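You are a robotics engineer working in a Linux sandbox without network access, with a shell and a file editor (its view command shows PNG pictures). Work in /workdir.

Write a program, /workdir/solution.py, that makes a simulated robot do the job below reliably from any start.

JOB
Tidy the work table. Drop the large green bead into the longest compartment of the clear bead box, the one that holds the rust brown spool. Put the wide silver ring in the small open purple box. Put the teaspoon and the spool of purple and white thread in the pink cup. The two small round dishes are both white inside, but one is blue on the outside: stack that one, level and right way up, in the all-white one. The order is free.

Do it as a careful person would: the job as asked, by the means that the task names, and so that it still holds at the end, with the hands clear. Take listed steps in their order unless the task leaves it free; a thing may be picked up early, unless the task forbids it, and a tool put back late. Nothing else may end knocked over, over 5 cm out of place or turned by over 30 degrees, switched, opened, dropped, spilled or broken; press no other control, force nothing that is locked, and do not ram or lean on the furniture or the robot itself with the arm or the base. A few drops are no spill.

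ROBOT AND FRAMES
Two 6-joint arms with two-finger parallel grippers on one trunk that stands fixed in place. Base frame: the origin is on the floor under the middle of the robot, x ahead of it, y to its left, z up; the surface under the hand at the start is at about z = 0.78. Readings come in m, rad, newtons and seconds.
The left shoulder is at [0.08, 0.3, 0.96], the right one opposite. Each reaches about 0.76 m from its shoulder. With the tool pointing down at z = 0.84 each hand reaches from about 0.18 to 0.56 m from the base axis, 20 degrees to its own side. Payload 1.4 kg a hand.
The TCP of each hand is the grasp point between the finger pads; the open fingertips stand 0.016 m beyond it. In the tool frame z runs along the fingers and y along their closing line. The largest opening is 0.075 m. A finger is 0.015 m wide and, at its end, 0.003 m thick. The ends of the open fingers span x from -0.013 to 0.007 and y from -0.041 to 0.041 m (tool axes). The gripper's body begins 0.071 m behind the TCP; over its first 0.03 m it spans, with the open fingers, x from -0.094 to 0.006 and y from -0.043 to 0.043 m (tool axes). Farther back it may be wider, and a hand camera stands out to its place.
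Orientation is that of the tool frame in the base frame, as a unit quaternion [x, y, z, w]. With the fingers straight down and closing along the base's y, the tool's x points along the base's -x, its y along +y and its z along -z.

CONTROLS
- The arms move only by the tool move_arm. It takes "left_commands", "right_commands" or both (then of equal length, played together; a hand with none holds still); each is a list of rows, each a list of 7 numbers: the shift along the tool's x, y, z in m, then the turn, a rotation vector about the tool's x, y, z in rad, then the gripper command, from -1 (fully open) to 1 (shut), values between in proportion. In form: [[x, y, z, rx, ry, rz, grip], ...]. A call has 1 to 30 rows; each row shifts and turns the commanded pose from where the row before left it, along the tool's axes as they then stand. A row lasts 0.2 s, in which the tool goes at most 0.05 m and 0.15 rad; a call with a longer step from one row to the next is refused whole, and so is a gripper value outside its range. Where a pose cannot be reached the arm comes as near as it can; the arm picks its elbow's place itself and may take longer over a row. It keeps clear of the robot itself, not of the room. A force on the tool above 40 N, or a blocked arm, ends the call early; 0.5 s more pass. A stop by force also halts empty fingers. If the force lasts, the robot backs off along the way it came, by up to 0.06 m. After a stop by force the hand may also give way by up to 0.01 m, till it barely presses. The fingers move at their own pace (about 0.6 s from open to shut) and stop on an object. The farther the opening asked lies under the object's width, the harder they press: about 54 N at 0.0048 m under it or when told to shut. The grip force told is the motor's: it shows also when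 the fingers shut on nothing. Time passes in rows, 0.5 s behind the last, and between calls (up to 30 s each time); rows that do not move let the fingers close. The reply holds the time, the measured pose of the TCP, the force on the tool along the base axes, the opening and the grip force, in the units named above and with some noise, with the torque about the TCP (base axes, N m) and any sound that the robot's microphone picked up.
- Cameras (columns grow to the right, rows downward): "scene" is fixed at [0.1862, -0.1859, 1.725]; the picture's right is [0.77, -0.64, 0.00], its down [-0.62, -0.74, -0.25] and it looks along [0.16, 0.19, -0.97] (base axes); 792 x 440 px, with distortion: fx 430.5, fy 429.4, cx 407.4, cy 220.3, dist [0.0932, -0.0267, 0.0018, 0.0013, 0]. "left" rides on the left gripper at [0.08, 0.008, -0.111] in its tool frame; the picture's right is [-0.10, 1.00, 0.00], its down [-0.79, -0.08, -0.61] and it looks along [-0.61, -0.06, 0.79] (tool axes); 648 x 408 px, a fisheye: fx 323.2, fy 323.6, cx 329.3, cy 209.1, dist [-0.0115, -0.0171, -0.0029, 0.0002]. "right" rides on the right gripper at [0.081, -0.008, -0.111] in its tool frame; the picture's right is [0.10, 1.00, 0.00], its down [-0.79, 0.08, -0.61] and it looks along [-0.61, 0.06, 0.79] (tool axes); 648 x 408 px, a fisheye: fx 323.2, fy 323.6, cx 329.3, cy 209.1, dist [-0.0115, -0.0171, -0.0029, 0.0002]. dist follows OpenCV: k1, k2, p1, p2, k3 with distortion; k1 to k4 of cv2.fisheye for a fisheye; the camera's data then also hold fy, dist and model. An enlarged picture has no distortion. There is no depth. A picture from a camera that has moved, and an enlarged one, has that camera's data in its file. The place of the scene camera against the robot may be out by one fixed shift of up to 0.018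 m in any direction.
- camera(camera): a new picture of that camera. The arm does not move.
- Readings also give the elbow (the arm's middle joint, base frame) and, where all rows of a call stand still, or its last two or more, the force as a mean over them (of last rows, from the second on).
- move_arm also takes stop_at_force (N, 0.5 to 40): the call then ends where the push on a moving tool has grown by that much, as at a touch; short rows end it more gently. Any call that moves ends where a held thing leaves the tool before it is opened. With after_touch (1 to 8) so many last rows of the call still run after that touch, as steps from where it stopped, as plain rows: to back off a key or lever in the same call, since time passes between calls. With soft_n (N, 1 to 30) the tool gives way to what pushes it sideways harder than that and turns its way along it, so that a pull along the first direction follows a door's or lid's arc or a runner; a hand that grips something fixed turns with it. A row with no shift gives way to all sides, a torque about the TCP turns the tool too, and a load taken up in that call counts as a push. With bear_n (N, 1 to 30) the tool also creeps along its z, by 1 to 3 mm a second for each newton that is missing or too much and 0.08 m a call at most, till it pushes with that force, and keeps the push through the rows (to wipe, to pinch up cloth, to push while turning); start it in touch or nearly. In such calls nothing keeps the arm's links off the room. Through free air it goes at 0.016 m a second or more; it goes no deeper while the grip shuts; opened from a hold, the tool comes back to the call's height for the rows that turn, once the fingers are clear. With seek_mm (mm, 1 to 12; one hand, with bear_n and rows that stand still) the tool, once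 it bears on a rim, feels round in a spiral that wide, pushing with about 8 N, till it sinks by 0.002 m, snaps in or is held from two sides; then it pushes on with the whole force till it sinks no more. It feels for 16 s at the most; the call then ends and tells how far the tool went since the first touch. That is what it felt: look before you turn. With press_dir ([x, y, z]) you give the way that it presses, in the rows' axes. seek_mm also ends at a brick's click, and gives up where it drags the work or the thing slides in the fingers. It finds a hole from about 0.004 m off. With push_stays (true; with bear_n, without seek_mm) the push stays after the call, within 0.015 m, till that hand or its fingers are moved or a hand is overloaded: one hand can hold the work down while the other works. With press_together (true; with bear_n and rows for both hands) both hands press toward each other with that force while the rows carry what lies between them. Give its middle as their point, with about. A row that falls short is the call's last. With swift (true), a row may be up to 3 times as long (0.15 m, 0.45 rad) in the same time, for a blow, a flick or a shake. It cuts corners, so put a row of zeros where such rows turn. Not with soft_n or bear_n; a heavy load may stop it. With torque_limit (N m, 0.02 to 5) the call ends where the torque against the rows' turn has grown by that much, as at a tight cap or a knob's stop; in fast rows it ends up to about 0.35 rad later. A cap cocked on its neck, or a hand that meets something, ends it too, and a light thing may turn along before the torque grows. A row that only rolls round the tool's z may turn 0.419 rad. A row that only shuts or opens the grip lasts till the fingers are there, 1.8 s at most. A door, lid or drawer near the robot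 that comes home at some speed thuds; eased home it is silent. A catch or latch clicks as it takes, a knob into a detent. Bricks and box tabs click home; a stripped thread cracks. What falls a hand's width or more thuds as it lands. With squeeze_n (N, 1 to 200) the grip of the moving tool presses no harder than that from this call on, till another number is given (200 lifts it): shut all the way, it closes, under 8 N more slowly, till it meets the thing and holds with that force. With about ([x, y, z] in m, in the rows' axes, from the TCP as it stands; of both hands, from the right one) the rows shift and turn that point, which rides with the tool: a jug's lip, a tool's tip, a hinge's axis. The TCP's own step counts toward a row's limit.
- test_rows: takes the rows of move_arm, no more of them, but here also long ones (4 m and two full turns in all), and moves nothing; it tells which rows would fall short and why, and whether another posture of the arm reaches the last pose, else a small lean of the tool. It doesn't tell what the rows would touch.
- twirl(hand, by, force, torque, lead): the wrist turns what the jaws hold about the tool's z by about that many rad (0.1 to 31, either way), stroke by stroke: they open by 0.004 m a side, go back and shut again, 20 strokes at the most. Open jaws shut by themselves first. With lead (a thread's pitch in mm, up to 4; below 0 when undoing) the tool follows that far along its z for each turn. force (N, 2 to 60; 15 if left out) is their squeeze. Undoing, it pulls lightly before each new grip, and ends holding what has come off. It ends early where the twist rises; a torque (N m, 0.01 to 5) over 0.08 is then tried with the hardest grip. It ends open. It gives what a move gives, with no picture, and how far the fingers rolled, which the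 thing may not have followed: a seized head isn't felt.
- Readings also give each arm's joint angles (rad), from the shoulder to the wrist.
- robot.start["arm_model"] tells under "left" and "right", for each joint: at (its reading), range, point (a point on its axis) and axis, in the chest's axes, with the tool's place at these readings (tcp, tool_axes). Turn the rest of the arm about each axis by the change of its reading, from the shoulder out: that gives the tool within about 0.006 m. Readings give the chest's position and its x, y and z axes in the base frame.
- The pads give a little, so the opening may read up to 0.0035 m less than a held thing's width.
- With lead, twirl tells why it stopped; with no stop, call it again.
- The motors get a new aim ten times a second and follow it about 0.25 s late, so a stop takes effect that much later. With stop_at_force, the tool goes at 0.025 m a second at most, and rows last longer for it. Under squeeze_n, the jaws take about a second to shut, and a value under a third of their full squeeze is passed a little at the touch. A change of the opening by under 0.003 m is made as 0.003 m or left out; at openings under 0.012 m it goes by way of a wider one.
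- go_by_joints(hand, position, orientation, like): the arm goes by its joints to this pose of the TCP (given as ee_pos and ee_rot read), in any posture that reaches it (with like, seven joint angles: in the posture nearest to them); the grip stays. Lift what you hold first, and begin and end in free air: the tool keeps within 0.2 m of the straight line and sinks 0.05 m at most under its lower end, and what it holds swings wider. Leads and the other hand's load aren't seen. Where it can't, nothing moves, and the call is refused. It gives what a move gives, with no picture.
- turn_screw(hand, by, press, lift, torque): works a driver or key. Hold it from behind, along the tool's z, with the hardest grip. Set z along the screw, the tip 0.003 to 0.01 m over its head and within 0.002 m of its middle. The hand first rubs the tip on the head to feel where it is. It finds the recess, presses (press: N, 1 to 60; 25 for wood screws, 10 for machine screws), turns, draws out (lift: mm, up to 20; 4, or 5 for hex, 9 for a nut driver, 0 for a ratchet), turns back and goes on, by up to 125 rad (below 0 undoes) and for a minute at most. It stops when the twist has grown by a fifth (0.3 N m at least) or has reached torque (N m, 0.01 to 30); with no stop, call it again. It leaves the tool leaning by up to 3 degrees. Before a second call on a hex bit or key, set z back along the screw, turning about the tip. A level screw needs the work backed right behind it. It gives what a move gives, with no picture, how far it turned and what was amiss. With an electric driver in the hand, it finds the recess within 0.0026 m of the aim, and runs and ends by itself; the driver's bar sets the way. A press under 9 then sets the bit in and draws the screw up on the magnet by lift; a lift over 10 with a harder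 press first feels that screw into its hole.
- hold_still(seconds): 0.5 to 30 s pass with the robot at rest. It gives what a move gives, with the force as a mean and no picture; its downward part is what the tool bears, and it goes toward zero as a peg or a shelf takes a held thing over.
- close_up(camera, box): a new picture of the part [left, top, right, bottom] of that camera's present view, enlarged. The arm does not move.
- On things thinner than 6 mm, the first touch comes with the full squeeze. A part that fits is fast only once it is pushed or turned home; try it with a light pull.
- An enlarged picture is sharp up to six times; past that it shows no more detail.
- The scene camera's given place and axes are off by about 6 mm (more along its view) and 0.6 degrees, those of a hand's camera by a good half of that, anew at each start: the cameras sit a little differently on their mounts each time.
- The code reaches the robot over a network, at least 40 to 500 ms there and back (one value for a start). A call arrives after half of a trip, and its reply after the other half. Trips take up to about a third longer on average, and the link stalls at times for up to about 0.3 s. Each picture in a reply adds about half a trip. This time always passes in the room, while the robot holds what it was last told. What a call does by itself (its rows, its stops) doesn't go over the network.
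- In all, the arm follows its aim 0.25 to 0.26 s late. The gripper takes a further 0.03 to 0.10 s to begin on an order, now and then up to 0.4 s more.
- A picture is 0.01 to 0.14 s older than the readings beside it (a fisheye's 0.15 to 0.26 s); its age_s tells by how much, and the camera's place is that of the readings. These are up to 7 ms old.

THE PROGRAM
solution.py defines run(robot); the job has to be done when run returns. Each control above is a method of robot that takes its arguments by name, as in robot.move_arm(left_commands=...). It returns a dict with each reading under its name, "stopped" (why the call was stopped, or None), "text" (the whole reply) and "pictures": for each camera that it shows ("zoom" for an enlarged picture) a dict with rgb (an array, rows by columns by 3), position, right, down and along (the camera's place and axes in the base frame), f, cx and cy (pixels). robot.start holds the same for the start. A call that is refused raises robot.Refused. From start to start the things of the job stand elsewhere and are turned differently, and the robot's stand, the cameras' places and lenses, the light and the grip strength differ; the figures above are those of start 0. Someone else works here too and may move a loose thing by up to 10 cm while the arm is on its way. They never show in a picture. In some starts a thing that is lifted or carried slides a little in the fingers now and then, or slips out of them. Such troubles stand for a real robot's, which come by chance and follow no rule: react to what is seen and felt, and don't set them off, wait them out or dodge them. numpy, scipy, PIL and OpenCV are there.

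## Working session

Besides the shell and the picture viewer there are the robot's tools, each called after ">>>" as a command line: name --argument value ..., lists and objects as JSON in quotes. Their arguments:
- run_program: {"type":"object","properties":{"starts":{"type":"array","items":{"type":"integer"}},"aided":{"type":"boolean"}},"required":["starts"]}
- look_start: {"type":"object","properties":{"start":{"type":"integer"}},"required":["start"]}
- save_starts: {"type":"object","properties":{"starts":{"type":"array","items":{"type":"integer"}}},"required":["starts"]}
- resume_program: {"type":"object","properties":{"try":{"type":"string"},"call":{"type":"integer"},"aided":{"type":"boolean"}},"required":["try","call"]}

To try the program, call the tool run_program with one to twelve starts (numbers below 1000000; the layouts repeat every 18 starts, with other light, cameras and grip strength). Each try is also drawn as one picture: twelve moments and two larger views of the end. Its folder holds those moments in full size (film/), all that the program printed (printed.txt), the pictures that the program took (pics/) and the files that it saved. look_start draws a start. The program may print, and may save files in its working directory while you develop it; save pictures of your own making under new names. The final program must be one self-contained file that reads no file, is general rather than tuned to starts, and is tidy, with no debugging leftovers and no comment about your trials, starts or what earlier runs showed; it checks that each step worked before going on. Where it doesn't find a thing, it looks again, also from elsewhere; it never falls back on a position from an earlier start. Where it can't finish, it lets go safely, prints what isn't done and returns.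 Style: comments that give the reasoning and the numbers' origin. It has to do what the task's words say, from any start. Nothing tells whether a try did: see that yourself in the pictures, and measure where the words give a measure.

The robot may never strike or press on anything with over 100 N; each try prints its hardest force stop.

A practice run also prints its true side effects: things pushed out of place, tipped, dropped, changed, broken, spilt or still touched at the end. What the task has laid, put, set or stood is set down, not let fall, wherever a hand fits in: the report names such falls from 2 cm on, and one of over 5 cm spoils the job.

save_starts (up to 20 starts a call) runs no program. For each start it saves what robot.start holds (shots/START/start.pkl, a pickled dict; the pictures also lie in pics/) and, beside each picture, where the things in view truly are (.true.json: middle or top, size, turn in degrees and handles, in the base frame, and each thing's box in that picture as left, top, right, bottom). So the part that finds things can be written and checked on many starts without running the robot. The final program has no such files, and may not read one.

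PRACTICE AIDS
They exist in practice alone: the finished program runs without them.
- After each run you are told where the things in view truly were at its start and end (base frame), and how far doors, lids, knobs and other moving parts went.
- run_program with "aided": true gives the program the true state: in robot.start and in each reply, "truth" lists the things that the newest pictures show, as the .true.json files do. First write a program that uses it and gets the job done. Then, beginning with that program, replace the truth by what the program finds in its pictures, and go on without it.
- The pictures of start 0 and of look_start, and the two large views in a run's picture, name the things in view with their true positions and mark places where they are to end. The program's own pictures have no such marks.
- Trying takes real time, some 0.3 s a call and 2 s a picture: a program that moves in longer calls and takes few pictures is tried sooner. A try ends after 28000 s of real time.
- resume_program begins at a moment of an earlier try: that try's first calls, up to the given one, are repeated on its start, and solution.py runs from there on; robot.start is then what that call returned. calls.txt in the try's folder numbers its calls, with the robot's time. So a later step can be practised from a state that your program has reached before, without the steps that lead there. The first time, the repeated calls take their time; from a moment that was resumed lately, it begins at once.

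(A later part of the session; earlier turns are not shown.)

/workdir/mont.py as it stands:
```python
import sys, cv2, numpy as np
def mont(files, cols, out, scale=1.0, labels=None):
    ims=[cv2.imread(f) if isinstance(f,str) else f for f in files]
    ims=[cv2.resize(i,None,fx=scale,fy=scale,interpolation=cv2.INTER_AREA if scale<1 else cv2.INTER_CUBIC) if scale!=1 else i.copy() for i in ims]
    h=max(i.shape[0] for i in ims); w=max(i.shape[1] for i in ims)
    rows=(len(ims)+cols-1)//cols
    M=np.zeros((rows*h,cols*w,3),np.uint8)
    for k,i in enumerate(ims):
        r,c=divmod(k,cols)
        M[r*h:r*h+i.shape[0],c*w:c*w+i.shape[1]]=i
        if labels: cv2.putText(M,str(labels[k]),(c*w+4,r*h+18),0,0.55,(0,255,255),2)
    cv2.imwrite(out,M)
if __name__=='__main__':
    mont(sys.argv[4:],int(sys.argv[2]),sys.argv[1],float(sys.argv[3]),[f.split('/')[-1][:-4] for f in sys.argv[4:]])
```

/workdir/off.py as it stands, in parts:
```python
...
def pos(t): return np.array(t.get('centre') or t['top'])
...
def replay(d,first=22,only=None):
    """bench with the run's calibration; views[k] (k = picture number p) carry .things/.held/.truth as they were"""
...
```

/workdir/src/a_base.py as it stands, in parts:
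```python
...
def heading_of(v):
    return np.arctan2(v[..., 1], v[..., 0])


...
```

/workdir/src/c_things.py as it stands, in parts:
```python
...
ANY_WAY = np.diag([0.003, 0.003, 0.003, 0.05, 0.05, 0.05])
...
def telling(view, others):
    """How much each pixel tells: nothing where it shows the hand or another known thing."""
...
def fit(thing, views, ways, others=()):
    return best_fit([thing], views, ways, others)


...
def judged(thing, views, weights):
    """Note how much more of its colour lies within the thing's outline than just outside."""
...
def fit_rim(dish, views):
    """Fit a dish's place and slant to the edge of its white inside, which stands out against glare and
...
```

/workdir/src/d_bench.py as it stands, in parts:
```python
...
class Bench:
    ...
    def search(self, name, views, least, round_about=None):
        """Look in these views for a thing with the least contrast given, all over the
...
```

```bash
cd /workdir && cat src/a_base.py; cat dev/full.py; ls runs/022_start10 runs/022_start10/film
```

```text
"""Tidy the bead table with two arms and their hand cameras.

The arms' readings are off by several degrees, so the program first looks at the
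table from a number of postures and works out the joints' true zeros from the
grain of the wood. The same pictures show where the things stand. Each thing is
then looked at again from close by before it is taken, and so is its goal before
it is let go; what has moved or slipped meanwhile is found and taken anew.

Lengths are in metres, angles in radians, places in the base frame. A pose is a
pair (TCP, tool axes as columns). Sizes of things were measured in pictures.
"""
import contextlib
import itertools

import cv2
import numpy as np
from scipy.ndimage import distance_transform_edt, map_coordinates
from scipy.optimize import least_squares, minimize
from scipy.spatial import ConvexHull
from scipy.spatial.distance import cdist
from scipy.spatial.transform import Rotation

TABLE = 0.78                        # the table top, as the task gives it
MAT = TABLE + 0.004                 # the top of the knitted mat on it
UP = np.array([0.0, 0.0, 1.0])
DOWN_AXES = np.diag([-1.0, 1.0, -1.0])   # fingers down, camera toward the robot
FULL_OPENING = 0.075
TIP = 0.016                         # the fingertips stand this far beyond the TCP
rad = np.radians


class Setback(Exception):
    """A step did not work out; it is begun again after a fresh look."""


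# ------------------------------------------------------------------ geometry

def unit(v):
    return v / np.linalg.norm(v, axis=-1, keepdims=True)


def wrap(angle):
    return (angle + np.pi) % (2 * np.pi) - np.pi


def turn(vector):
    return Rotation.from_rotvec(vector).as_matrix()


def turn_between(a, b):
    """Rotation vector, in the base frame, that takes the axes a to the axes b."""
    return Rotation.from_matrix(b @ np.swapaxes(a, -1, -2)).as_rotvec()


def heading_of(v):
    return np.arctan2(v[..., 1], v[..., 0])


def level(heading):
    """The level unit vector with this heading."""
    return np.stack([np.cos(heading), np.sin(heading), np.zeros_like(heading)], -1)


def tool_axes(heading, tilt=0.0, roll=0.0):
    """Fingers leaning by tilt from straight down toward heading. With no roll they
    close level and the camera is on the side away from heading: low for a tilt
    above zero, high for one below."""
    angles = np.stack(np.broadcast_arrays(heading, -np.asarray(tilt), -np.asarray(roll)), -1)
    return Rotation.from_euler("ZYZ", angles).as_matrix() @ DOWN_AXES


def apply(axes, v):
    return np.einsum("...ij,...j->...i", axes, v)


def grid(*ranges):
    """Every combination of the given values, one array for each range."""
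    return [g.ravel() for g in np.meshgrid(*ranges, indexing="ij")]


class Kinematics:
    """One arm in closed form: a turn about the vertical, three parallel pitch
    joints, then yaw and roll about one point. Works on whole arrays of postures."""

    JOINTS = [0, 1, 3, 4, 5, 6]     # the third of the seven readings is no joint

    def __init__(self, model, chest, sign):
        points = np.array(model["point"])[self.JOINTS] + chest
        at = np.array(model["at"])[self.JOINTS]
        roll_axis = unit(np.array(model["axis"][6]))
        base, shoulder, elbow, wrist, yaw_point, roll_point = points
        hub = roll_point + roll_axis * ((yaw_point - roll_point) @ roll_axis)
        self.sign = sign            # the right arm (-1) mirrors the left (+1)
        self.limits = np.array(model["range"])[self.JOINTS]
        self.base = np.array([base[0], base[1], shoulder[2]])
        self.neck, self.upper, self.fore, self.link = (
            np.linalg.norm(b - a) for a, b in
            ((self.base, shoulder), (shoulder, elbow), (elbow, wrist), (wrist, hub)))
        self.bend = at[1] + at[2] - np.arccos((wrist - elbow)[2] / self.fore)
        self.hub_to_tcp = np.array(model["tool_axes"]) @ (model["tcp"] + chest - hub)
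        self.shift = np.zeros(3)    # where the whole arm truly stands, less where it is said to

    def chain(self, q):
        """Elbow, wrist, the hub of yaw and roll, TCP and tool axes at the angles q."""
        q = np.moveaxis(q, -1, 0)
        azimuth, pitch = -self.sign * q[0], q[1] + q[2] + q[3]
        out = level(azimuth)

        def limb(length, angle):
            return length * (np.sin(angle)[..., None] * out + np.cos(angle)[..., None] * UP)

        elbow = self.base + self.shift + self.neck * out + limb(self.upper, q[1])
        wrist = elbow + limb(self.fore, q[1] + q[2] - self.bend)
        hub = wrist + limb(self.link, pitch)
        hand = np.stack([pitch - np.pi, self.sign * (q[4] - np.pi / 2), self.sign * q[5]], -1)
        axes = turn(azimuth[..., None] * UP) @ Rotation.from_euler("YXZ", hand).as_matrix() @ DOWN_AXES
        return elbow, wrist, hub, hub + axes @ self.hub_to_tcp, axes

    def pose(self, q):
        return self.chain(q)[3:]

    def solve(self, tcp, axes):
        """The angles for a pose, elbow up; NaN where it is out of reach."""
        hub = tcp - axes @ self.hub_to_tcp - self.base - self.shift
        azimuth = heading_of(hub)
        m = turn(-azimuth[..., None] * UP) @ axes @ DOWN_AXES
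        pitch = np.arctan2(m[..., 0, 2], m[..., 2, 2]) + np.pi
        yaw = -np.arcsin(np.clip(m[..., 1, 2], -1, 1))
        roll = np.arctan2(m[..., 1, 0], m[..., 1, 1])
        out = np.hypot(hub[..., 0], hub[..., 1]) - self.neck - self.link * np.sin(pitch)
        up = hub[..., 2] - self.link * np.cos(pitch)
        cos = (out ** 2 + up ** 2 - self.upper ** 2 - self.fore ** 2) / (2 * self.upper * self.fore)
        fold = np.where(np.abs(cos) < 1, np.arccos(np.clip(cos, -1, 1)), np.nan)
        lift = np.arctan2(out, up) - np.arctan2(self.fore * np.sin(fold), self.upper + self.fore * cos)
        elbow = fold + self.bend
        return np.stack([-self.sign * azimuth, lift, elbow, wrap(pitch - lift - elbow),
                         np.pi / 2 + self.sign * yaw, self.sign * roll], -1)

    def slack(self, q):
        """How far the nearest joint is from its end. An elbow 0.35 rad from straight counts
        as one, since the hand is slow to settle there and lies far from where it is read."""
        room = np.minimum(q - self.limits[:, 0], self.limits[:, 1] - q).min(-1)
        return np.nan_to_num(np.minimum(room, (q[..., 2] - self.bend - 0.35) / 2), nan=-1.0)


# A finger in tool axes, as sections (z, least x, thickness): its edge on the
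# camera's side runs straight at x = FINGER_FRONT, the other slants at 45 degrees.
FINGER = np.array([[TIP, -0.006, 0.003], [-0.013, -0.033, 0.007],
                   [-0.035, -0.053, 0.015], [-0.060, -0.097, 0.025]])
FINGER_FRONT = 0.006
# The rest of the hand as balls (x, y, z, radius): the rail, the motor, the camera.
HAND_BALLS = np.array(
    [[x, y, -0.076, 0.016] for x in (-0.082, -0.057, -0.033, -0.008) for y in (-0.03, 0.0, 0.03)]
    + [[-0.044, 0.0, z, 0.032] for z in (-0.105, -0.135)]
    + [[-0.084, 0.0, -0.1, 0.016], [0.02, 0.0, -0.122, 0.012], [0.05, 0.0, -0.122, 0.012],
       [0.087, 0.0, -0.12, 0.026]])


def finger_points(opening, side, depths):
    """Points round one finger's sections at these depths (tool axes)."""
    back = np.interp(-depths, -FINGER[:, 0], FINGER[:, 1])
    thick = np.interp(-depths, -FINGER[:, 0], FINGER[:, 2])
    return np.concatenate([
        np.stack([back + (FINGER_FRONT - back) * a, side * (opening / 2 + thick * b), depths], -1)
        for a in (0.0, 0.33, 0.67, 1.0) for b in (0.0, 1.0)])


def finger_slices(opening):
    depths = np.linspace(TIP, -0.062, 9)
    return [finger_points(opening, side, depths[k:k + 2]) for side in (-1, 1) for k in range(8)]


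# ------------------------------------------------------------------ moving

# How far each joint trails its command while it turns, measured on slow moves; the
# shoulder's figure is for each metre of reach, since its friction grows with its load.
TRAILING = np.array([0.0035, 0.029, 0.006, 0.006, 0.0055, 0.005])
STILL = np.zeros(6)


class Arm:
    """One arm. Poses given to it and read from it are true ones: the readings
    with the joints' zero errors taken out."""

    def __init__(self, robot, name, readings):
        self.robot, self.name, self.readings = robot, name, readings
        self.sign = 1 if name == "left" else -1
        self.kin = Kinematics(robot.start["arm_model"][name],
                              np.array(robot.start["chest position"]), self.sign)
        self.offsets = np.zeros(6)  # true angles less read angles, on the whole
        self.play = np.zeros(6)     # what bending and backlash add to that just now
        self.grain = None           # the map of the table that tells the play
        self.mount = np.zeros(6)    # the camera's turn and shift on its mount, tool axes
        self.wood = None            # the table's colour in this hand's camera
        self.aim = self.read_angles  # where the joints are meant to be, as read
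        self.sag = np.zeros(6)      # by how much the command has to lead them, friction apart
        self.command = self.aim     # the angles of the pose that was last commanded
        self.asked_opening = FULL_OPENING
        self.held = None            # the thing in the fingers, posed in tool axes
        self.taken_at = None        # the pose in which it was taken, and how it was held then
        self.way_back = []          # while the hand is down among things: the TCPs it came by
        self.ahead = []             # the postures that it is about to go through
        self.shunned = []           # postures that have not served, each with what its like costs from now on

    @property
    def zeros(self):
        return self.offsets + self.play

    @property
    def read_angles(self):
        return np.array(self.readings[self.name + "_joint angles"])[Kinematics.JOINTS]

    @property
    def angles(self):
        return self.read_angles + self.zeros

    @property
    def intended(self):
        return self.aim + self.zeros

    @property
    def pose(self):
        return self.kin.pose(self.angles)

    @property
    def miss(self):
        """From the TCP to where it is meant to be."""
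        return self.kin.pose(self.intended)[0] - self.pose[0]

    @property
    def opening(self):
        return self.readings[self.name + "_opening"]

    def carried(self):
        return self.held.out_of(*self.pose)

    def slack(self, q):
        return np.minimum(self.kin.slack(q), self.kin.slack(q - self.zeros))

    def dislike(self, postures):
        return sum(np.where(np.abs(postures - posture).max(1) < 0.2, cost, 0) for posture, cost in self.shunned)

    def rows(self, tcps, axes):
        """Rows that lead the commanded pose through these poses."""
        tcp, tool = self.kin.pose(self.command)
        tcps, axes = np.vstack([tcp, tcps]), np.concatenate([tool[None], axes])
        return (np.stack([np.diff(tcps, axis=0), turn_between(axes[:-1], axes[1:])], 1) @ axes[:-1]).reshape(-1, 6)

    def commands(self, rows):
        grip = float(np.clip(1 - 2 * self.asked_opening / FULL_OPENING, -1, 1))
        return {self.name + "_commands": [[*map(float, row), grip] for row in rows]}

    def allows(self, postures):
        """Whether the robot would go through these true postures; it has its own idea of keeping clear of itself."""
        rows = self.rows(*self.kin.pose(postures - self.zeros + self.sag))
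        try:
            return "fall short" not in self.robot.test_rows(**self.commands(rows))["text"]
        except self.robot.Refused:
            return False

    def send(self, rows, **options):
        """Play rows; a stop or a row that falls short is a setback."""
        for first in range(0, len(rows), 30):
            try:
                reply = self.robot.move_arm(**self.commands(rows[first:first + 30]), **options)
            except self.robot.Refused as refusal:
                raise Setback(f"the {self.name} arm refused a move: {refusal}") from None
            self.readings.update(reply)
            if reply["stopped"] or "out of reach" in reply["text"]:
                self.aim = self.command = self.read_angles      # the robot goes on from where the arm is
                raise Setback(f"the {self.name} arm was stopped: {reply['stopped'] or 'out of reach'}")

    def follow(self, path, speed=0.2, push=0.03):
        """Go through a row of true postures. The command leads each joint by its sag, and by
        its friction the way it has to turn. What is then missing is added to the sag, but
        push at most, since each millimetre of it presses a newton on anything in the way."""
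        path = path - self.zeros
        last_leg = path[-1] - (self.read_angles if len(path) < 12 else path[-10])
        friction = TRAILING * [1, np.hypot(*(self.kin.pose(path[-1])[0] - self.kin.base)[:2]), 1, 1, 1, 1]
        trail = friction * np.clip(last_leg / 0.004, -1, 1)
        commanded = np.vstack([self.command, path + self.sag + trail])
        self.send([*self.rows(*paced(*self.kin.pose(commanded), speed)), STILL])    # the still row lets the arm arrive
        self.aim, self.command = path[-1], commanded[-1]
        missing = self.aim - self.read_angles
        # A joint that was not asked to turn tells of its sag only if friction cannot explain the miss.
        unexplained = missing + trail - np.clip(missing + trail, -friction, friction)
        change = 0.8 * np.where(np.abs(last_leg) > 0.004, missing, unexplained)
        size = np.linalg.norm(self.kin.pose(self.aim + change)[0] - self.kin.pose(self.aim)[0])
        self.sag = self.sag + change * min(1, push / (size + 1e-9))

    def slide(self, tcp, axes=None, speed=0.06, push=0.008):
        """Go straight to a nearby pose."""
        start, start_axes = self.kin.pose(self.intended)
        swing = np.zeros(3) if axes is None else turn_between(start_axes, axes)
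        part = np.linspace(0, 1, int(max(np.linalg.norm(tcp - start) / 0.01, np.linalg.norm(swing) / 0.05)) + 2)[:, None]
        path = self.kin.solve(start + part * (tcp - start), turn(part * swing) @ start_axes)
        if self.slack(path[1:]).min() < min(-0.03, self.slack(self.intended)):
            raise Setback(f"the {self.name} arm cannot reach along its way")
        self.follow(path, speed, push)

    def advance(self, tcp, axes, speed=0.05):
        """Go on to a pose down among the things. Friction leaves the TCP up to 5 mm off, which is
        made good; False if it stays farther off, since then something is in the way."""
        self.way_back.append(self.kin.pose(self.intended)[0])
        self.slide(tcp, axes, speed, 0.004)
        for _ in range(2):
            if 0.002 < np.linalg.norm(self.miss) < 0.009:
                self.follow(self.intended[None], push=0.003)
        return np.linalg.norm(self.miss) < 0.007

    def come_out(self):
        while self.way_back:
            self.slide(self.way_back[-1])
            self.way_back.pop()

    def set_opening(self, opening, squeeze=200):
        self.asked_opening = opening
        self.send([STILL], squeeze_n=squeeze)

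    def look(self):
        """A picture, placed by the table's grain. If that is not found in it, the hand may not yet have been at rest."""
        for pause in ([], [STILL] * 4):
            self.send(pause)
            view = View(self, self.robot.camera(camera=self.name)["pictures"][self.name])
            if self.grain is None or self.grain.locate(view):
                break
        self.play = view.play
        return view


def paced(tcps, axes, speed):
    """One pose for each row of a move at about speed (m/s) from the first of these poses through the rest."""
    shifts, turns = np.diff(tcps, axis=0), turn_between(axes[:-1], axes[1:])
    # A row lasts 0.2 s and may turn by 0.15 rad; slow moves turn slowly too.
    cost = np.maximum(np.linalg.norm(shifts, axis=1) / (0.2 * speed), np.linalg.norm(turns, axis=1) / min(0.14, speed))
    marks = np.concatenate([[0], np.cumsum(cost + 1e-9)])
    steps = np.ones(int(np.ceil(marks[-1])) + (marks[-1] > 2))
    if marks[-1] > 2:               # half steps at both ends keep the soft arm from swinging
        steps[[0, -1]] = 0.5
    at = np.interp(np.cumsum(steps) / steps.sum() * marks[-1], marks, np.arange(len(marks)))
    k = np.minimum(at.astype(int), len(shifts) - 1)
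    return tcps[k] + (at - k)[:, None] * shifts[k], turn((at - k)[:, None] * turns[k]) @ axes[k]


def joint_path(start, end):
    return np.linspace(start, end, int(np.abs(end - start).max() / 0.03) + 2)


TRACE = open('trace.txt', 'w')
NAMES={'large green ceramic bead':'bead','wide silver ring':'ring','flat bracelet box':'purple box','long cell of the bead box':'bead box','bead spoon':'spoon','weighing cup':'cup','spool of purple and white waxed thread':'spool','dish for finished pieces':'blue dish','trinket dish':'white dish'}
DEV = {}
def tr(*a):
    R = DEV['R']; t = next((l[3]['t'] for l in LOG[::-1] if l[0] != 'note' and 't' in l[3]), 0)
    pics = sum(l[0] == 'camera' for l in LOG)
    print('%3d p%d %5.1f' % (R.n, pics, t), *a, file=TRACE, flush=True)
def mm(v): return '(' + ' '.join('%.1f' % (1000 * x) for x in v) + ')'
def vs_truth(th):
    T = {NAMES.get(k): v for k, v in DEV['R'].truth.items()}
    p = th.at(np.array([0, CELL_Y, 0])) if th.name == 'bead box' else th.middle
    s = '%s %s c%.2f s%.2f' % (th.name, p.round(3), th.contrast, th.seen)
    if th.name in T:
        t = T[th.name]; P = th.shape.period
        s += ' err' + mm(p - np.array(t.get('centre') or t['top']))
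        if P: s += ' %.0f' % np.degrees((heading_of(th.axes[:, 0]) - rad(t['yaw']) + P / 2) % P - P / 2)
    return s
def wrap_fn(owner, name, after=None, before=None):
    f = owner[name] if isinstance(owner, dict) else getattr(owner, name)
    def g(*a, **k):
        if before: before(*a, **k)
        t0 = time.process_time()
        try: r = f(*a, **k)
        except Setback as e:
            if not getattr(e, 'told', 0): tr('SETBACK in', name, e); e.told = 1
            raise
        DEV['dt'] = time.process_time() - t0
        if after: after(r, *a, **k)
        return r
    if isinstance(owner, dict): owner[name] = g
    else: setattr(owner, name, g)
def posetext(tcp, axes):
    z = axes[:, 2]
    return '%s h%d t%d camz%+.0f' % (tcp.round(3), np.degrees(heading_of(z)), np.degrees(np.arccos(np.clip(-z[2], -1, 1))), 1000 * (axes @ CAMERA_SEAT)[2])
def snap(bench):
    return dict(things={n: (t.position, t.axes) for n, t in bench.things.items()},
                held={a.name: (a.held.name, a.held.position, a.held.axes) for a in bench.arms if a.held})
def after_survey(r, b):
    for th in b.things.values(): tr('survey', vs_truth(th))
    pickle.dump(dict(cal=[(a.offsets, a.mount, a.kin.shift) for a in b.arms], slabs=[s and vars(s) for s in (b.mat, b.scale)], clutter=b.clutter.astype(np.float32), **snap(b)), open('bench.pkl', 'wb'))
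G = globals()
wrap_fn(Bench, '__init__', lambda r, b, robot: DEV.update(B=b))
wrap_fn(Bench, 'survey', after_survey)
wrap_fn(Bench, 'follow_up', lambda r, b, n, *a, **k: tr('follow_up', r, vs_truth(b.things[n]) if n in b.things else n))
wrap_fn(Bench, 'find_again', lambda r, b, n: tr('found', r, vs_truth(b.things[n]) if n in b.things else n), lambda b, n, *a: tr('find_again', n))
wrap_fn(Bench, 'travel', lambda r, b, a, g, *x: r or tr('NO WAY', a.name, posetext(*a.kin.pose(g))))
wrap_fn(Arm, 'look', lambda r, a: a.grain and (note('play', r.play), tr('  look', a.name[0], mm(a.pose[0] - a.kin.pose(a.read_angles + a.offsets)[0]))), lambda a: note('state', snap(DEV['B'])))
wrap_fn(Arm, 'advance', lambda r, a, *x, **k: tr('  adv' if r else 'BLOCKED', a.name[0], mm(a.miss), 'lead', mm(a.kin.pose(a.command)[0] - a.kin.pose(a.aim)[0]), 'z%.4f' % a.pose[0][2], 'F', np.round(a.readings[a.name + '_ft_force'])))
wrap_fn(Arm, 'allows', lambda r, a, p: r or tr('DISALLOWED', a.name, posetext(*a.kin.pose(p[-1])), LOG[-1][3].get('text', '')[:200].replace(chr(10), ' ')))
wrap_fn(Arm, 'set_opening', lambda r, a, *x, **k: tr('  opening', a.name[0], x, a.opening, a.readings[a.name + '_grip_force'], a.pose[0].round(4)))
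wrap_fn(G, 'plan_grasp', lambda r, b, j, *a: tr('GRASP' if not any(x.held for x in b.arms) else '  prospect', j.name, '%.0f' % r[0], r[1] and r[1].name, r[1] and posetext(r[2].tcps, r[2].axes), 'cpu%.0f' % DEV['dt']))
def after_place(r, b, arm, j, held, *a):
    if arm.held is held and r[1] is not None:
        th = held.out_of(r[1].tcps, r[1].axes)
        tr('PLACE', j.name, '%.0f' % r[0], posetext(r[1].tcps, r[1].axes), 'low%.3f' % th.at(th.shape.points)[:, 2].min(), 'held', mm(held.middle), held.axes[:, 0].round(2), held.axes[:, 2].round(2), 'c%.2f' % held.contrast, 'open', arm.opening, vs_truth(arm.carried()).split('err')[-1])
wrap_fn(G, 'plan_place', after_place)
wrap_fn(G, 'is_done', lambda r, b, j, *a: tr('DONE', j.name, r, vs_truth(b.things[j.name]) if j.name in b.things else ''))
for n_ in ('take', 'put', 'lay_down', 'close_in'): wrap_fn(G, n_)
_run = run
def run(robot):
    def body(R):
        DEV['R'] = R; _run(R)
    dev_run(robot, body)

def before_let_go(bench, arm, *a):
    if DEV['R'].truth: DEV['R'].camera(camera=arm.name)
    th = arm.carried()
    tr('RELEASE', vs_truth(th), 'low%.3f' % th.at(th.shape.points)[:, 2].min(), 'tilt', DEV['R'].truth.get({v: k for k, v in NAMES.items()}[th.name], {}).get('tilt'))
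wrap_fn(G, 'let_go', None, before_let_go)
def in_hand_after(r, j, b, arm, v, beside):
    if r is not None: tr('HOLD', 'moved %.1f' % (1000 * apart(arm.carried(), r)), 'turn %.1f' % np.degrees(np.linalg.norm(turn_between(arm.carried().axes, r.axes))), vs_truth(r), 'tilt %.0f' % np.degrees(np.arccos(r.axes[2, 2])), DEV['R'].truth.get({v: k for k, v in NAMES.items()}[r.name], {}).get('tilt'))
    elif j.name != 'spoon' or len(beside) > 2: tr('HOLD unseen', j.name)
for c_ in (DishJob, SpoolJob, SpoonJob): wrap_fn(c_, 'in_hand', in_hand_after)
wrap_fn(Bench, 'notice_changes', lambda r, b, *a: [tr('NOTICED', vs_truth(t)) for n, t in b.things.items() if t is not DEV['nb'].get(n)], lambda b, *a: DEV.update(nb=dict(b.things)))
runs/022_start10:
bench.pkl
calls.txt
film
film.png
log.pkl
pics
printed.txt
solution.py
trace.txt

runs/022_start10/film:
00_0s.png
01_27s.png
02_72s.png
03_132s.png
04_166s.png
05_233s.png
06_289s.png
07_404s.png
08_502s.png
09_625s.png
10_861s.png
11_944s.png
```

```bash
cd /workdir && cat show.py off.py; python3 show.py 022_start10 3 50:raw 51:raw 52:raw 53:raw 54:raw 55:raw
```

```text
"""show.py run out-cols k k k[:colour] ..."""
exec(open('off.py').read())
d=glob.glob('runs/'+sys.argv[1]+'*')[0]; ks=[a.split(':') for a in sys.argv[3:]]
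B,V=replay(d,0,[int(k[0]) for k in ks]); ims=[]
for k in ks:
    v=V[int(k[0])]
    if len(k)==1: ims.append(draw(v,[*v.things.values(),*v.held.values()]))
    elif k[1]=='raw': ims.append(bgr(v))
    elif k[1]=='c': ims.append(classpic(v))
    else: ims.append(cv2.cvtColor((np.clip(v.colour(k[1]),0,1)*v.clear*255).astype(np.uint8),cv2.COLOR_GRAY2BGR))
mont(ims,int(sys.argv[2]),'v/s.png',1 if int(sys.argv[2])<3 else 0.75,sys.argv[3:])
"""offline: load a logged run and rebuild arms/views"""
import pickle, glob, sys, time, cv2, numpy as np
from mont import mont
def source():
    return ''.join(open(f).read() for f in sorted(glob.glob('/workdir/src/[a-j]_*.py')))
exec(compile(source(),'sol','exec'))
NAMES={'large green ceramic bead':'bead','wide silver ring':'ring','flat bracelet box':'box','long cell of the bead box':'cell','bead spoon':'spoon','weighing cup':'cup','spool of purple and white waxed thread':'spool','dish for finished pieces':'blue','trinket dish':'white'}
class Fake:
    class Refused(Exception): pass
    def __init__(s,st): s.start=st
def truth_of(r):
    t=r.get('truth') or []
    if isinstance(t,dict): t=t.get('things',t)
    return {NAMES.get(k['name'],k['name']):k for k in t}
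def load_run(d,limit=None):
    log=pickle.load(open(d+'/log.pkl','rb')); rd=dict(log[0][3]); rb=Fake(log[0][3])
    arms={n:Arm(rb,n,rd) for n in('left','right')}; views=[]; T=truth_of(log[0][3])
    files=sorted((f for f in glob.glob(d+'/pics/*.png') if not f.split('/')[-1].startswith('000') and not f.endswith('scene.png') and not f.endswith('zoom.png')),key=lambda f:int(f.split('/')[-1].split('_')[0]))
    k=0
    for name,n,kw,r in log[1:]:
        if name=='note': continue
        if name=='camera':
            c=kw['camera']
            if c=='scene': continue
            p=dict(r['pictures'][c]); p['rgb']=cv2.imread(files[k])[...,::-1].copy()
            v=View(arms[c],p); v.file=files[k]; v.n=n; k+=1; T.update(truth_of(r)); v.truth=dict(T); views.append(v)
            if limit and k>=limit: break
        elif name in('move_arm','hold_still'): rd.update(r)
    return log,list(arms.values()),views,T
def pos(t): return np.array(t.get('centre') or t['top'])
def bgr(v): return np.ascontiguousarray(v.rgb[...,::-1])

def calibrated(d):
    import os
    log,arms,views,T=load_run(d,22); f=d+'/cal.pkl'
    if not os.path.exists(f):
        calibrate(arms,views); pickle.dump(([(a.offsets,a.mount,a.kin.shift) for a in arms],[v.play for v in views]),open(f,'wb'))
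    A,P=pickle.load(open(f,'rb'))
    for a,x in zip(arms,A): a.offsets,a.mount,a.kin.shift=x
    for v,p in zip(views,P): v.play=p; v.place()
    return log,arms,views,T
PAL=dict(wood=(60,110,140),white=(255,255,255),green=(0,255,0),pink=(190,160,255),mat=(160,0,160),rust=(0,60,255),purple=(200,0,80),thread=(255,200,0),navy=(255,0,0),yellow=(0,255,255),black=(40,40,40))
def classpic(v):
    return (np.clip(sum(v.colour(k)[...,None]*np.float32(c) for k,c in PAL.items()),0,255)*v.clear[...,None]).astype(np.uint8)

TN={'bead':'bead','ring':'ring','purple box':'box','cup':'cup','spool':'spool','spoon':'spoon','white dish':'white','blue dish':'blue','bead box':'cell'}
def err(th,T):
    t=T[TN[th.name]]; p=th.at(np.array([0,CELL_Y,0])) if th.name=='bead box' else th.middle
    e=(p-pos(t))*1000; e[2]=(th.position[2]-(t['foot_top_z'][0] if 'foot_top_z' in t else .784))*1000
    P=th.shape.period; dy=np.degrees((heading_of(th.axes[:,0])-rad(t['yaw'])+P/2)%P-P/2) if P else 0
    return '(%.1f %.1f %.1f|%.0f c%.2f s%.2f)'%(*e,dy,th.contrast,th.seen)
def draw(v,things,im=None):
    im=bgr(v) if im is None else im
    for th in things:
        for c in th.shape.layers:
            for s_,o in th.outlines(v,c): cv2.polylines(im,[np.round(o*8).astype(np.int32)],True,(0,0,255),1,cv2.LINE_AA,3)
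    return im

def bench_of(d):
    log,arms,views,T=calibrated(d); B=Bench(arms[0].robot); B.arms=arms
    for a in arms:
        q=posture(a,*PARKED); a.aim=q-a.zeros; a.readings[a.name+'_joint angles']=np.insert(a.aim,2,0)
    B.take_stock(views)
    return B,views,T
def clutter_pic(B):
    h=(B.clutter<0).sum(2); im=cv2.applyColorMap((h*20).clip(0,255).astype(np.uint8),cv2.COLORMAP_JET); im[h==0]=255
    im=cv2.resize(im,None,fx=6,fy=6,interpolation=cv2.INTER_NEAREST)
    for th in B.things.values():
        p=(th.at(th.shape.points)[:,:2]-REACH_LOW)/VOXEL*6+3; cv2.polylines(im,[cv2.convexHull(p[:,::-1].astype(np.int32))],True,(0,0,0))
    return im

def replay(d,first=22,only=None):
    """bench with the run's calibration; views[k] (k = picture number p) carry .things/.held/.truth as they were"""
    log=pickle.load(open(d+'/log.pkl','rb')); S=pickle.load(open(d+'/bench.pkl','rb')); B=Bench(Fake(log[0][3])); rd=B.arms[0].readings
    arms={a.name:a for a in B.arms}
    for a,x in zip(B.arms,S['cal']): a.offsets,a.mount,a.kin.shift=x
    B.mat,B.scale=[mkslab(x) for x in S.get('slabs',(None,None))]; B.clutter=S['clutter']; B.things={n:Thing(n,*v) for n,v in S['things'].items()}
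    files=sorted((f for f in glob.glob(d+'/pics/*.png') if not f.split('/')[-1].startswith('000') and not f.endswith('scene.png') and not f.endswith('zoom.png')),key=lambda f:int(f.split('/')[-1].split('_')[0]))
    k=0; views={}; T=truth_of(log[0][3]); st=None
    for name,n,kw,r in log[1:]:
        if name=='note':
            if r[0]=='state': st=r[1]
            if r[0]=='play' and k in views:
                v=views[k]; v.play=r[1]; v.place(); v.arm.play=r[1]; v.held={x[0]:Thing(*x).out_of(*arms[a].pose) for a,x in st['held'].items()}
            if r[0]=='play': arms[c].play=r[1]
        elif name=='camera':
            c=kw['camera']; T.update(truth_of(r)); k+=1
            if (k>first and (only is None or k in only)) or arms[c].wood is None:
                p=dict(r['pictures'][c]); p['rgb']=cv2.imread(files[k-1])[...,::-1].copy()
                v=View(arms[c],p); v.file=files[k-1]; v.n=n; v.k=k; v.truth=dict(T)
                v.things={n:Thing(n,*x) for n,x in st['things'].items()}
                v.held={x[0]:Thing(*x).out_of(*arms[a].pose) for a,x in st['held'].items()}
                v.held_own={x[0]:(arms[a],arms[a].pose,Thing(*x)) for a,x in st['held'].items()}
                v.readings=dict(rd)
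                if k>first: views[k]=v
        elif name in('move_arm','hold_still'): rd.update(r)
    return B,views
def crop(im,c,h=100,s=2):
    x,y=map(int,c); im=cv2.copyMakeBorder(im,h,h,h,h,0); x=min(max(x,0),im.shape[1]-2*h); y=min(max(y,0),im.shape[0]-2*h)
    return cv2.resize(im[y:y+2*h,x:x+2*h],None,fx=s,fy=s,interpolation=cv2.INTER_CUBIC)

def mkslab(x):
    if x is None: return None
    s=Slab.__new__(Slab); s.__dict__.update(x); return s

def parked_bench(d):
    B,V=replay(d,0,[])
    for a in B.arms:
        a.play=np.zeros(6); q=posture(a,*PARKED); a.aim=a.command=q-a.zeros; a.readings[a.name+'_joint angles']=np.insert(a.aim,2,0)
    B.first_things=list(B.things.values())
    return B
```

View /workdir/v/s.png

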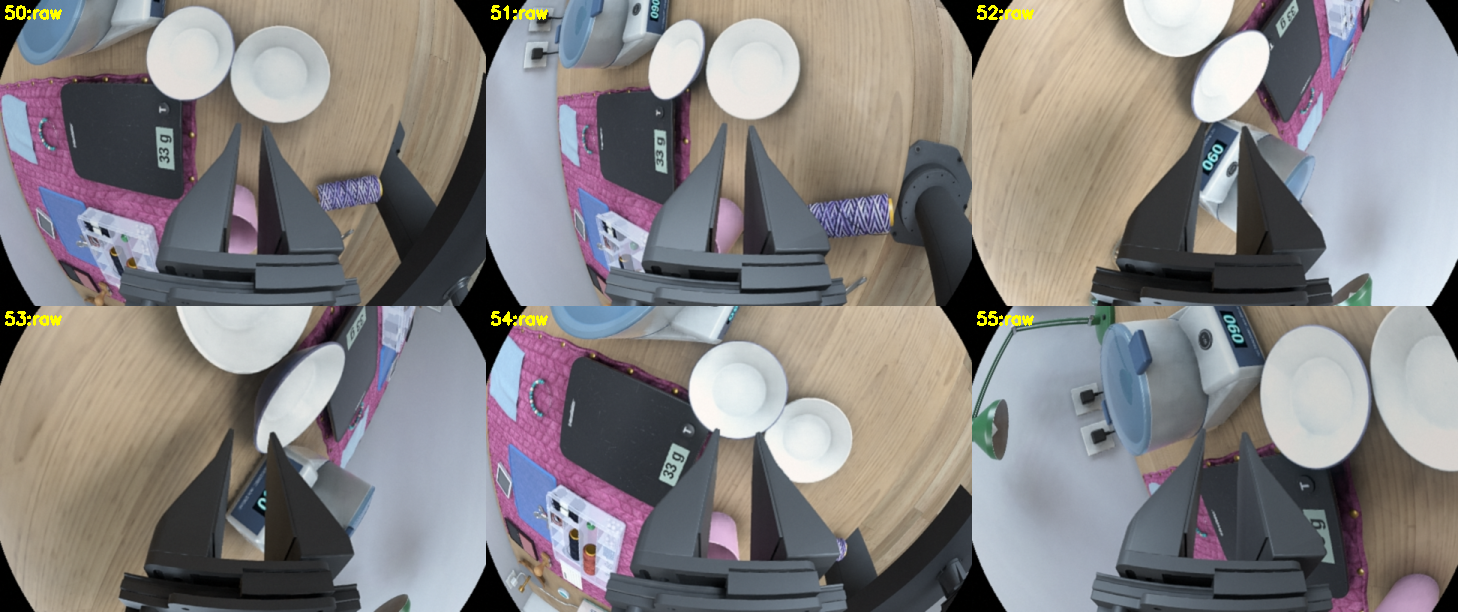

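```bash
cd /workdir && cat > t30.py <<'E'
exec(open('off.py').read())
d='runs/022_start10'
B,V=replay(d,0,[39,40,41,42,43,44,50,51,52,53,54,55,56,57,89,90,91,92])
print(V[51].truth['blue'])
def rep(tag,th,T):
    print(tag,(1000*(th.middle-pos(T['blue']))).round(1),'tilt %.1f dir %.0f'%(np.degrees(np.arccos(th.axes[2,2])),np.degrees(heading_of(th.axes[:,2]))),'c%.2f s%.2f'%(th.contrast,th.seen), 'pos',th.position.round(4))
for ks in ([41,42],[50,51],[54,55],[89,90]):
    vs=[V[k] for k in ks]; T=vs[-1].truth
    th=V[ks[-1]+1].things['blue dish']
    others=[t for n,t in V[ks[-1]+1].things.items() if n!='blue dish']
    rep('level',judged(th,vs,[telling(v,others) for v in vs]),T)
    a=fit(th,vs,ANY_WAY[:5],others); rep('fit5',a,T)
    a=fit(a,vs,ANY_WAY[:5],others); rep('fit5 2',a,T)
    b=fit_rim(th,vs); rep('rim',b,T)
    b=fit_rim(b,vs); rep('rim2',b,T)
    for k in (ks[-1]+1,ks[-1]+2):
        c=fit(b,[V[k]],b.level_ways,others); rep('  follow %d'%k,c,T)
        c=fit_rim(b,[V[k]]); rep('  rim %d'%k,c,T)
E
python3 t30.py
```

```text
{'name': 'dish for finished pieces', 'centre': [0.572, -0.359, 0.798], 'size': [0.11, 0.11, 0.024], 'yaw': -56.0, 'tilt': 13, 'foot_top_z': [0.773, 0.823]}
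level [ 1.   0.5 12.9] tilt 0.0 dir 0 c0.94 s1.00 pos [ 0.714  -0.2245  0.8029]
fit5 [ 1.6  0.7 12.1] tilt 1.4 dir 2 c0.96 s1.00 pos [ 0.714  -0.2243  0.8021]
fit5 2 [ 1.5  0.7 12.2] tilt 1.4 dir 4 c0.96 s1.00 pos [ 0.714  -0.2243  0.8022]
rim [ 0.2  0.2 12. ] tilt 0.1 dir -59 c0.86 s0.00 pos [ 0.7132 -0.2248  0.802 ]
rim2 [ 0.2  0.1 11.9] tilt 0.2 dir -114 c0.87 s0.00 pos [ 0.7132 -0.2249  0.8019]
  follow 43 [ 1.8 -0.2 11.9] tilt 0.2 dir -114 c0.97 s1.00 pos [ 0.7148 -0.2251  0.8019]
  rim 43 [-1.5  0.5 13.8] tilt 0.2 dir -165 c0.96 s0.00 pos [ 0.7116 -0.2245  0.8038]
  follow 44 [-2.5 -0.4 11.9] tilt 0.2 dir -114 c0.88 s0.90 pos [ 0.7105 -0.2253  0.8019]
  rim 44 [-2.4 -0.7 10.4] tilt 0.2 dir -60 c0.88 s0.00 pos [ 0.7106 -0.2256  0.8004]
level [ 2.8 -0.8  6. ] tilt 0.0 dir 0 c0.70 s1.00 pos [ 0.5748 -0.3598  0.78  ]
fit5 [ 1.3 -1.8 12.6] tilt 12.5 dir -62 c0.80 s1.00 pos [ 0.5709 -0.3562  0.7872]
fit5 2 [ 1.3 -1.8 12.6] tilt 12.5 dir -62 c0.80 s1.00 pos [ 0.5709 -0.3562  0.7872]
rim [ 2.9 -1.6 11.4] tilt 13.1 dir -56 c0.94 s0.00 pos [ 0.5719 -0.3561  0.786 ]
rim2 [ 2.7 -1.6 11.7] tilt 13.3 dir -56 c0.93 s0.00 pos [ 0.5716 -0.356   0.7864]
  follow 52 [ 3.  -1.9 11.7] tilt 13.3 dir -56 c0.77 s1.00 pos [ 0.5719 -0.3563  0.7864]
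  rim 52 [ 1.5 -2.7 12.6] tilt 13.9 dir -58 c0.93 s0.00 pos [ 0.5704 -0.3568  0.7873]
  follow 53 [ 2.6 -2.1 11.7] tilt 13.3 dir -56 c0.74 s0.94 pos [ 0.5716 -0.3565  0.7864]
  rim 53 [ 3.1 -1.5 11. ] tilt 13.4 dir -55 c0.88 s0.00 pos [ 0.5719 -0.3559  0.7857]
level [ 2.1 -0.7  6. ] tilt 0.0 dir 0 c0.72 s0.99 pos [ 0.5741 -0.3597  0.78  ]
fit5 [ 1.6 -2.4 11.9] tilt 11.8 dir -62 c0.84 s1.00 pos [ 0.5713 -0.357   0.7864]
fit5 2 [ 1.5 -2.2 12. ] tilt 11.8 dir -61 c0.84 s1.00 pos [ 0.5712 -0.3569  0.7865]
rim [ 2.3 -2.  11.8] tilt 13.0 dir -56 c0.72 s0.00 pos [ 0.5713 -0.3566  0.7864]
rim2 [ 2.1 -2.  12.3] tilt 13.2 dir -55 c0.72 s0.00 pos [ 0.571  -0.3565  0.7869]
  follow 56 [ 2.4 -2.1 12.3] tilt 13.2 dir -55 c0.74 s1.00 pos [ 0.5713 -0.3566  0.7869]
  rim 56 [ 0.6 -2.7 13.3] tilt 13.8 dir -58 c0.91 s0.00 pos [ 0.5696 -0.3569  0.788 ]
  follow 57 [ 1.  -2.2 12.3] tilt 13.2 dir -55 c0.78 s0.94 pos [ 0.5698 -0.3567  0.7869]
  rim 57 [ 3.4 -1.6 10.5] tilt 13.4 dir -55 c0.88 s0.00 pos [ 0.5722 -0.3561  0.7852]
level [ 2.2 -0.9  6. ] tilt 0.0 dir 0 c0.70 s0.99 pos [ 0.5742 -0.3599  0.78  ]
fit5 [ 1.5 -2.3 12.2] tilt 11.8 dir -61 c0.82 s1.00 pos [ 0.5712 -0.357   0.7867]
fit5 2 [ 1.5 -2.3 12.2] tilt 11.8 dir -62 c0.82 s1.00 pos [ 0.5712 -0.357   0.7867]
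rim [ 2.  -2.1 12.1] tilt 13.0 dir -56 c0.72 s0.00 pos [ 0.5709 -0.3566  0.7867]
rim2 [ 1.9 -2.1 12.2] tilt 13.2 dir -56 c0.71 s0.00 pos [ 0.5709 -0.3566  0.7868]
  follow 91 [ 2.7 -2.3 12.2] tilt 13.2 dir -56 c0.78 s1.00 pos [ 0.5716 -0.3567  0.7868]
  rim 91 [ 1.3 -2.4 12.5] tilt 13.8 dir -58 c0.91 s0.00 pos [ 0.5703 -0.3565  0.7872]
  follow 92 [ 2.  -2.2 12.2] tilt 13.2 dir -56 c0.74 s0.94 pos [ 0.5709 -0.3566  0.7868]
  rim 92 [ 3.4 -0.9 10.7] tilt 13.2 dir -55 c0.83 s0.00 pos [ 0.5723 -0.3554  0.7853]
```

```bash
cd /workdir && grep -h -B5 BLOCKED runs/022_start10/trace.txt | grep -v PLACE | cut -c1-150; echo; for d in runs/019_* runs/02[0-2]_*; do grep -H BLOCKED $d/trace.txt | cut -c6-140; done; cat runs/019_*/trace.txt runs/02[0-2]_*/trace.txt | grep -c "  adv"
```

```text
 64 p26 151.3   look l (0.0 0.0 0.0)
 64 p26 151.3 follow_up True bead box [0.711 0.05  0.784] c0.74 s1.00 err(0.7 -0.1 -2.0) 1
 67 p26 156.8   adv l (0.1 2.1 -1.9) lead (2.7 -3.3 12.0) z0.8980 F [-2.  2. -1.]
 70 p26 161.8 BLOCKED l (-2.9 2.2 -7.1) lead (1.4 -0.5 -2.9) z0.8678 F [1. 0. 3.]
--
159 p43 320.7   look r (-2.4 -0.2 1.8)
159 p43 320.7 follow_up True blue dish [ 0.714 -0.225  0.827] c0.96 s1.00 err(0.9 0.3 12.9)
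162 p43 326.9   adv r (-0.4 1.2 -0.6) lead (3.8 -0.8 11.1) z0.8529 F [ 2.  0. -2.]
163 p44 326.9   look r (-2.5 -0.1 -1.6)
163 p44 326.9 follow_up True blue dish [ 0.709 -0.225  0.827] c0.87 s0.90 err(-3.7 0.3 12.9)
164 p44 329.4 BLOCKED r (-4.8 0.9 -8.5) lead (4.3 -0.2 15.0) z0.8608 F [ 5. -0. -1.]
--
263 p62 519.5   look l (0.3 1.6 -5.4)
263 p62 519.5 follow_up True spool [ 0.352 -0.234  0.799] c0.81 s1.00 err(1.3 -0.3 0.0) -0
266 p62 525.7   adv l (0.4 -1.4 0.5) lead (-0.5 1.0 6.8) z0.8405 F [ 0. -1. -1.]
267 p63 525.7   look l (-1.5 1.9 -6.4)
267 p63 525.7 follow_up True spool [ 0.353 -0.234  0.799] c0.80 s1.00 err(1.5 -0.2 0.0) -0
268 p63 528.2 BLOCKED l (-0.0 4.5 -8.2) lead (1.8 -2.5 2.7) z0.8492 F [-2.  8. -0.]

021_start10/trace.txt:168 p47 332.9 BLOCKED l (2.1 -6.2 8.1) lead (0.9 6.1 -9.5) z0.8329 F [-3.  8.  1.]
021_start10/trace.txt:337 p87 594.2 BLOCKED r (2.2 -2.0 8.8) lead (-3.6 5.0 -12.8) z0.9158 F [1. 0. 1.]
022_start10/trace.txt: 70 p26 161.8 BLOCKED l (-2.9 2.2 -7.1) lead (1.4 -0.5 -2.9) z0.8678 F [1. 0. 3.]
022_start10/trace.txt:164 p44 329.4 BLOCKED r (-4.8 0.9 -8.5) lead (4.3 -0.2 15.0) z0.8608 F [ 5. -0. -1.]
022_start10/trace.txt:268 p63 528.2 BLOCKED l (-0.0 4.5 -8.2) lead (1.8 -2.5 2.7) z0.8492 F [-2.  8. -0.]
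022_start16/trace.txt:130 p38 239.2 BLOCKED r (6.0 0.2 6.8) lead (-1.7 2.5 -8.3) z0.8468 F [-2. -1.  1.]
1024grep: runs/020_start1/trace.txt: No such file or directory
```

```bash
cd /workdir && cat lg.py; python3 lg.py 022_start10 159 165; python3 lg.py 022_start10 263 269;  python3 lg.py 022_start10 64 71; grep -h -B4 BLOCKED runs/022_start16/trace.txt runs/021_start10/trace.txt | cut -c1-200
```

```text
import pickle,sys,glob,numpy as np
d=glob.glob('runs/'+sys.argv[1]+'*')[0]; log=pickle.load(open(d+'/log.pkl','rb'))
a,b=int(sys.argv[2]),int(sys.argv[3])
for name,n,kw,r in log:
    if name=='move_arm' and a<=n<=b:
        h='left' if 'left_commands' in kw else 'right'
        t=r['text']; extra=[l for l in t.split('\n') if not any(l.startswith(k) for k in ('t:','left_','right_','chest','truth'))]
        print(n,h[0],len(kw[h+'_commands']),np.round(r[h+'_ee_pos'],3),np.round(r[h+'_joint angles'],2),np.round(r[h+'_ft_force']),' | '.join(extra)[:int(sys.argv[4]) if len(sys.argv)>4 else 260])
160 r 8 [ 0.624 -0.233  0.845] [ 0.02  0.71  0.    1.73 -0.12  1.49  1.48] [-5. -0.  1.] right joints allow a turn about the tool's z of: [0.524, -3.665]
161 r 2 [ 0.626 -0.232  0.845] [ 0.02  0.72  0.    1.72 -0.11  1.49  1.49] [-4. -0.  1.] right joints allow a turn about the tool's z of: [0.524, -3.665]
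162 r 2 [ 0.626 -0.232  0.846] [ 0.02  0.72  0.    1.71 -0.1   1.49  1.48] [ 2.  0. -2.] right joints allow a turn about the tool's z of: [0.524, -3.665]
164 r 3 [ 0.627 -0.232  0.858] [ 0.02  0.69  0.    1.73 -0.12  1.49  1.49] [ 5. -0. -1.] right joints allow a turn about the tool's z of: [0.524, -3.665]
165 r 3 [ 0.627 -0.231  0.848] [ 0.02  0.72  0.    1.72 -0.13  1.48  1.49] [-4. -1.  1.] right joints allow a turn about the tool's z of: [0.524, -3.665]
264 l 8 [ 0.327 -0.232  0.839] [ 1.29  1.16  0.    0.78  0.86  2.   -1.64] [-2.  7.  0.] left joints allow a turn about the tool's z of: [0.349, -0.349]
265 l 2 [ 0.329 -0.239  0.841] [ 1.29  1.17  0.    0.77  0.84  1.99 -1.66] [-2.  8.  1.] left joints allow a turn about the tool's z of: [0.349, -0.349]
266 l 2 [ 0.328 -0.235  0.841] [ 1.29  1.16  0.    0.77  0.86  1.99 -1.64] [ 0. -1. -1.] left joints allow a turn about the tool's z of: [0.349, -0.349]
268 l 2 [ 0.331 -0.24   0.851] [ 1.29  1.17  0.    0.73  0.86  2.   -1.64] [-2.  8. -0.] left joints allow a turn about the tool's z of: [0.349, -0.349]
269 l 2 [ 0.329 -0.237  0.841] [ 1.29  1.16  0.    0.77  0.84  2.   -1.64] [ 0. -6. -0.] left joints allow a turn about the tool's z of: [0.349, -0.349]
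65 l 5 [0.688 0.018 0.893] [0.4  1.03 0.   1.01 0.04 1.67 0.75] [ 7. -4. -1.] left joints allow a turn about the tool's z of: [2.793, -1.222]
66 l 2 [0.685 0.02  0.887] [0.4  1.03 0.   1.02 0.05 1.67 0.75] [ 5. -2. -1.] left joints allow a turn about the tool's z of: [2.793, -1.222]
67 l 2 [0.687 0.018 0.892] [0.4  1.03 0.   1.01 0.05 1.67 0.75] [-2.  2. -1.] left joints allow a turn about the tool's z of: [2.793, -1.222]
68 l 8 [0.698 0.015 0.856] [ 0.4   1.14  0.    0.95 -0.    1.67  0.75] [-8.  2.  1.] left joints allow a turn about the tool's z of: [2.793, -1.222]
69 l 2 [0.698 0.016 0.858] [0.4  1.14 0.   0.93 0.02 1.67 0.75] [-2.  0.  1.] left joints allow a turn about the tool's z of: [2.793, -1.222]
70 l 2 [0.7   0.014 0.861] [ 0.4   1.14  0.    0.94 -0.01  1.67  0.75] [1. 0. 3.] left joints allow a turn about the tool's z of: [2.793, -1.222]
71 l 7 [0.688 0.018 0.896] [0.4  1.03 0.   1.01 0.03 1.67 0.75] [ 7. -3. -1.] left joints allow a turn about the tool's z of: [2.793, -1.222]
125 p37 231.8 GRASP blue dish 3 right [ 0.547 -0.239  0.827] h7 t48 camz+74 cpu0
126 p37 232.7   opening r (0.02,) 0.0199 0.0 [ 0.2493 -0.5021  0.9788]
129 p38 235.9   look r (-3.6 -0.9 0.4)
129 p38 235.9 follow_up True blue dish [ 0.606 -0.235  0.828] c0.89 s1.00 err(-2.0 -0.3 14.2)
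130 p38 239.2 BLOCKED r (6.0 0.2 6.8) lead (-1.7 2.5 -8.3) z0.8468 F [-2. -1.  1.]
--
163 p46 317.9 GRASP spool 0 left [ 0.324 -0.213  0.805] h-14 t33 camz+127 cpu3
164 p46 322.4   opening l (0.056,) 0.056 0.0 [0.2458 0.5217 0.9802]
167 p47 329.2   look l (-0.0 0.8 -5.3)
167 p47 329.2 follow_up True spool [ 0.35  -0.206  0.799] c0.83 s1.00 err(0.4 -0.7 0.0) -1
168 p47 332.9 BLOCKED l (2.1 -6.2 8.1) lead (0.9 6.1 -9.5) z0.8329 F [-3.  8.  1.]
--
331 p87 582.4 HOLD moved 6.0 turn 3.5 spoon [ 0.533 -0.177  0.934] c0.65 s0.73 err(-3.3 8.5 2.8) 12 tilt 93 91
331 p87 582.4 PLACE spoon -4 [ 0.525 -0.169  0.895] h-45 t44 camz+135 low0.796 held (-21.7 -0.0 19.4) [-0.7  -0.    0.72] [-0.72  0.   -0.7 ] c0.00 open 0.0067 (-3.3 8.5 2.8) 12
333 p87 587.7   adv r (0.0 -0.7 -1.4) lead (1.2 3.8 7.6) z0.9635 F [-0. -1. -1.]
336 p87 592.0   adv r (-1.5 -0.1 -5.0) lead (-1.8 1.7 -9.2) z0.9571 F [1. 2. 3.]
337 p87 594.2 BLOCKED r (2.2 -2.0 8.8) lead (-3.6 5.0 -12.8) z0.9158 F [1. 0. 1.]
```

```bash
cd /workdir && cat > t31.py <<'E'
import glob,re,numpy as np,pickle
M=[]
for d in sorted(glob.glob('runs/019_*')+glob.glob('runs/02[12]_*')):
    m=[[float(x) for x in re.search(r'\(([^)]*)\)',l).group(1).split()] for l in open(d+'/trace.txt') if '  adv' in l or 'BLOCKED' in l]
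    m=np.array(m); n=np.linalg.norm(m,axis=1); M.append(m)
    print(d,len(m),np.percentile(n,[50,75,90,97]).round(1))
n=np.linalg.norm(np.concatenate(M),axis=1); print(np.percentile(n,[50,75,90,97,99]).round(1))
E
python3 t31.py
```

```text
runs/019_start0 50 [1.3 1.7 1.9 2.5]
runs/019_start1 70 [1.2 1.5 1.8 1.9]
runs/019_start13 50 [1.5 1.9 2.2 3. ]
runs/019_start3 58 [1.2 1.6 2.4 4.1]
runs/019_start4 50 [1.5 1.8 2.  2.6]
runs/019_start8 52 [1.2 1.8 1.9 2.1]
runs/021_start10 67 [1.2 1.7 2.7 6.1]
runs/021_start12 50 [1.3 1.8 2.  2.7]
runs/021_start14 50 [1.3 1.7 1.9 2.9]
runs/021_start15 51 [1.4 1.7 2.  2.6]
runs/021_start6 50 [1.3 1.7 2.  3.3]
runs/021_start9 103 [1.2 1.6 1.9 2. ]
runs/022_start10 66 [1.4 1.7 2.3 8. ]
runs/022_start15 50 [1.4 1.8 2.  2.6]
runs/022_start16 58 [1.4 1.6 1.9 3.1]
runs/022_start17 51 [1.3 1.7 2.  3.5]
runs/022_start5 54 [1.1 1.4 1.8 3.6]
runs/022_start9 50 [1.3 1.9 2.5 4.3]
[1.3 1.7 2.  3.4 5.2]
```

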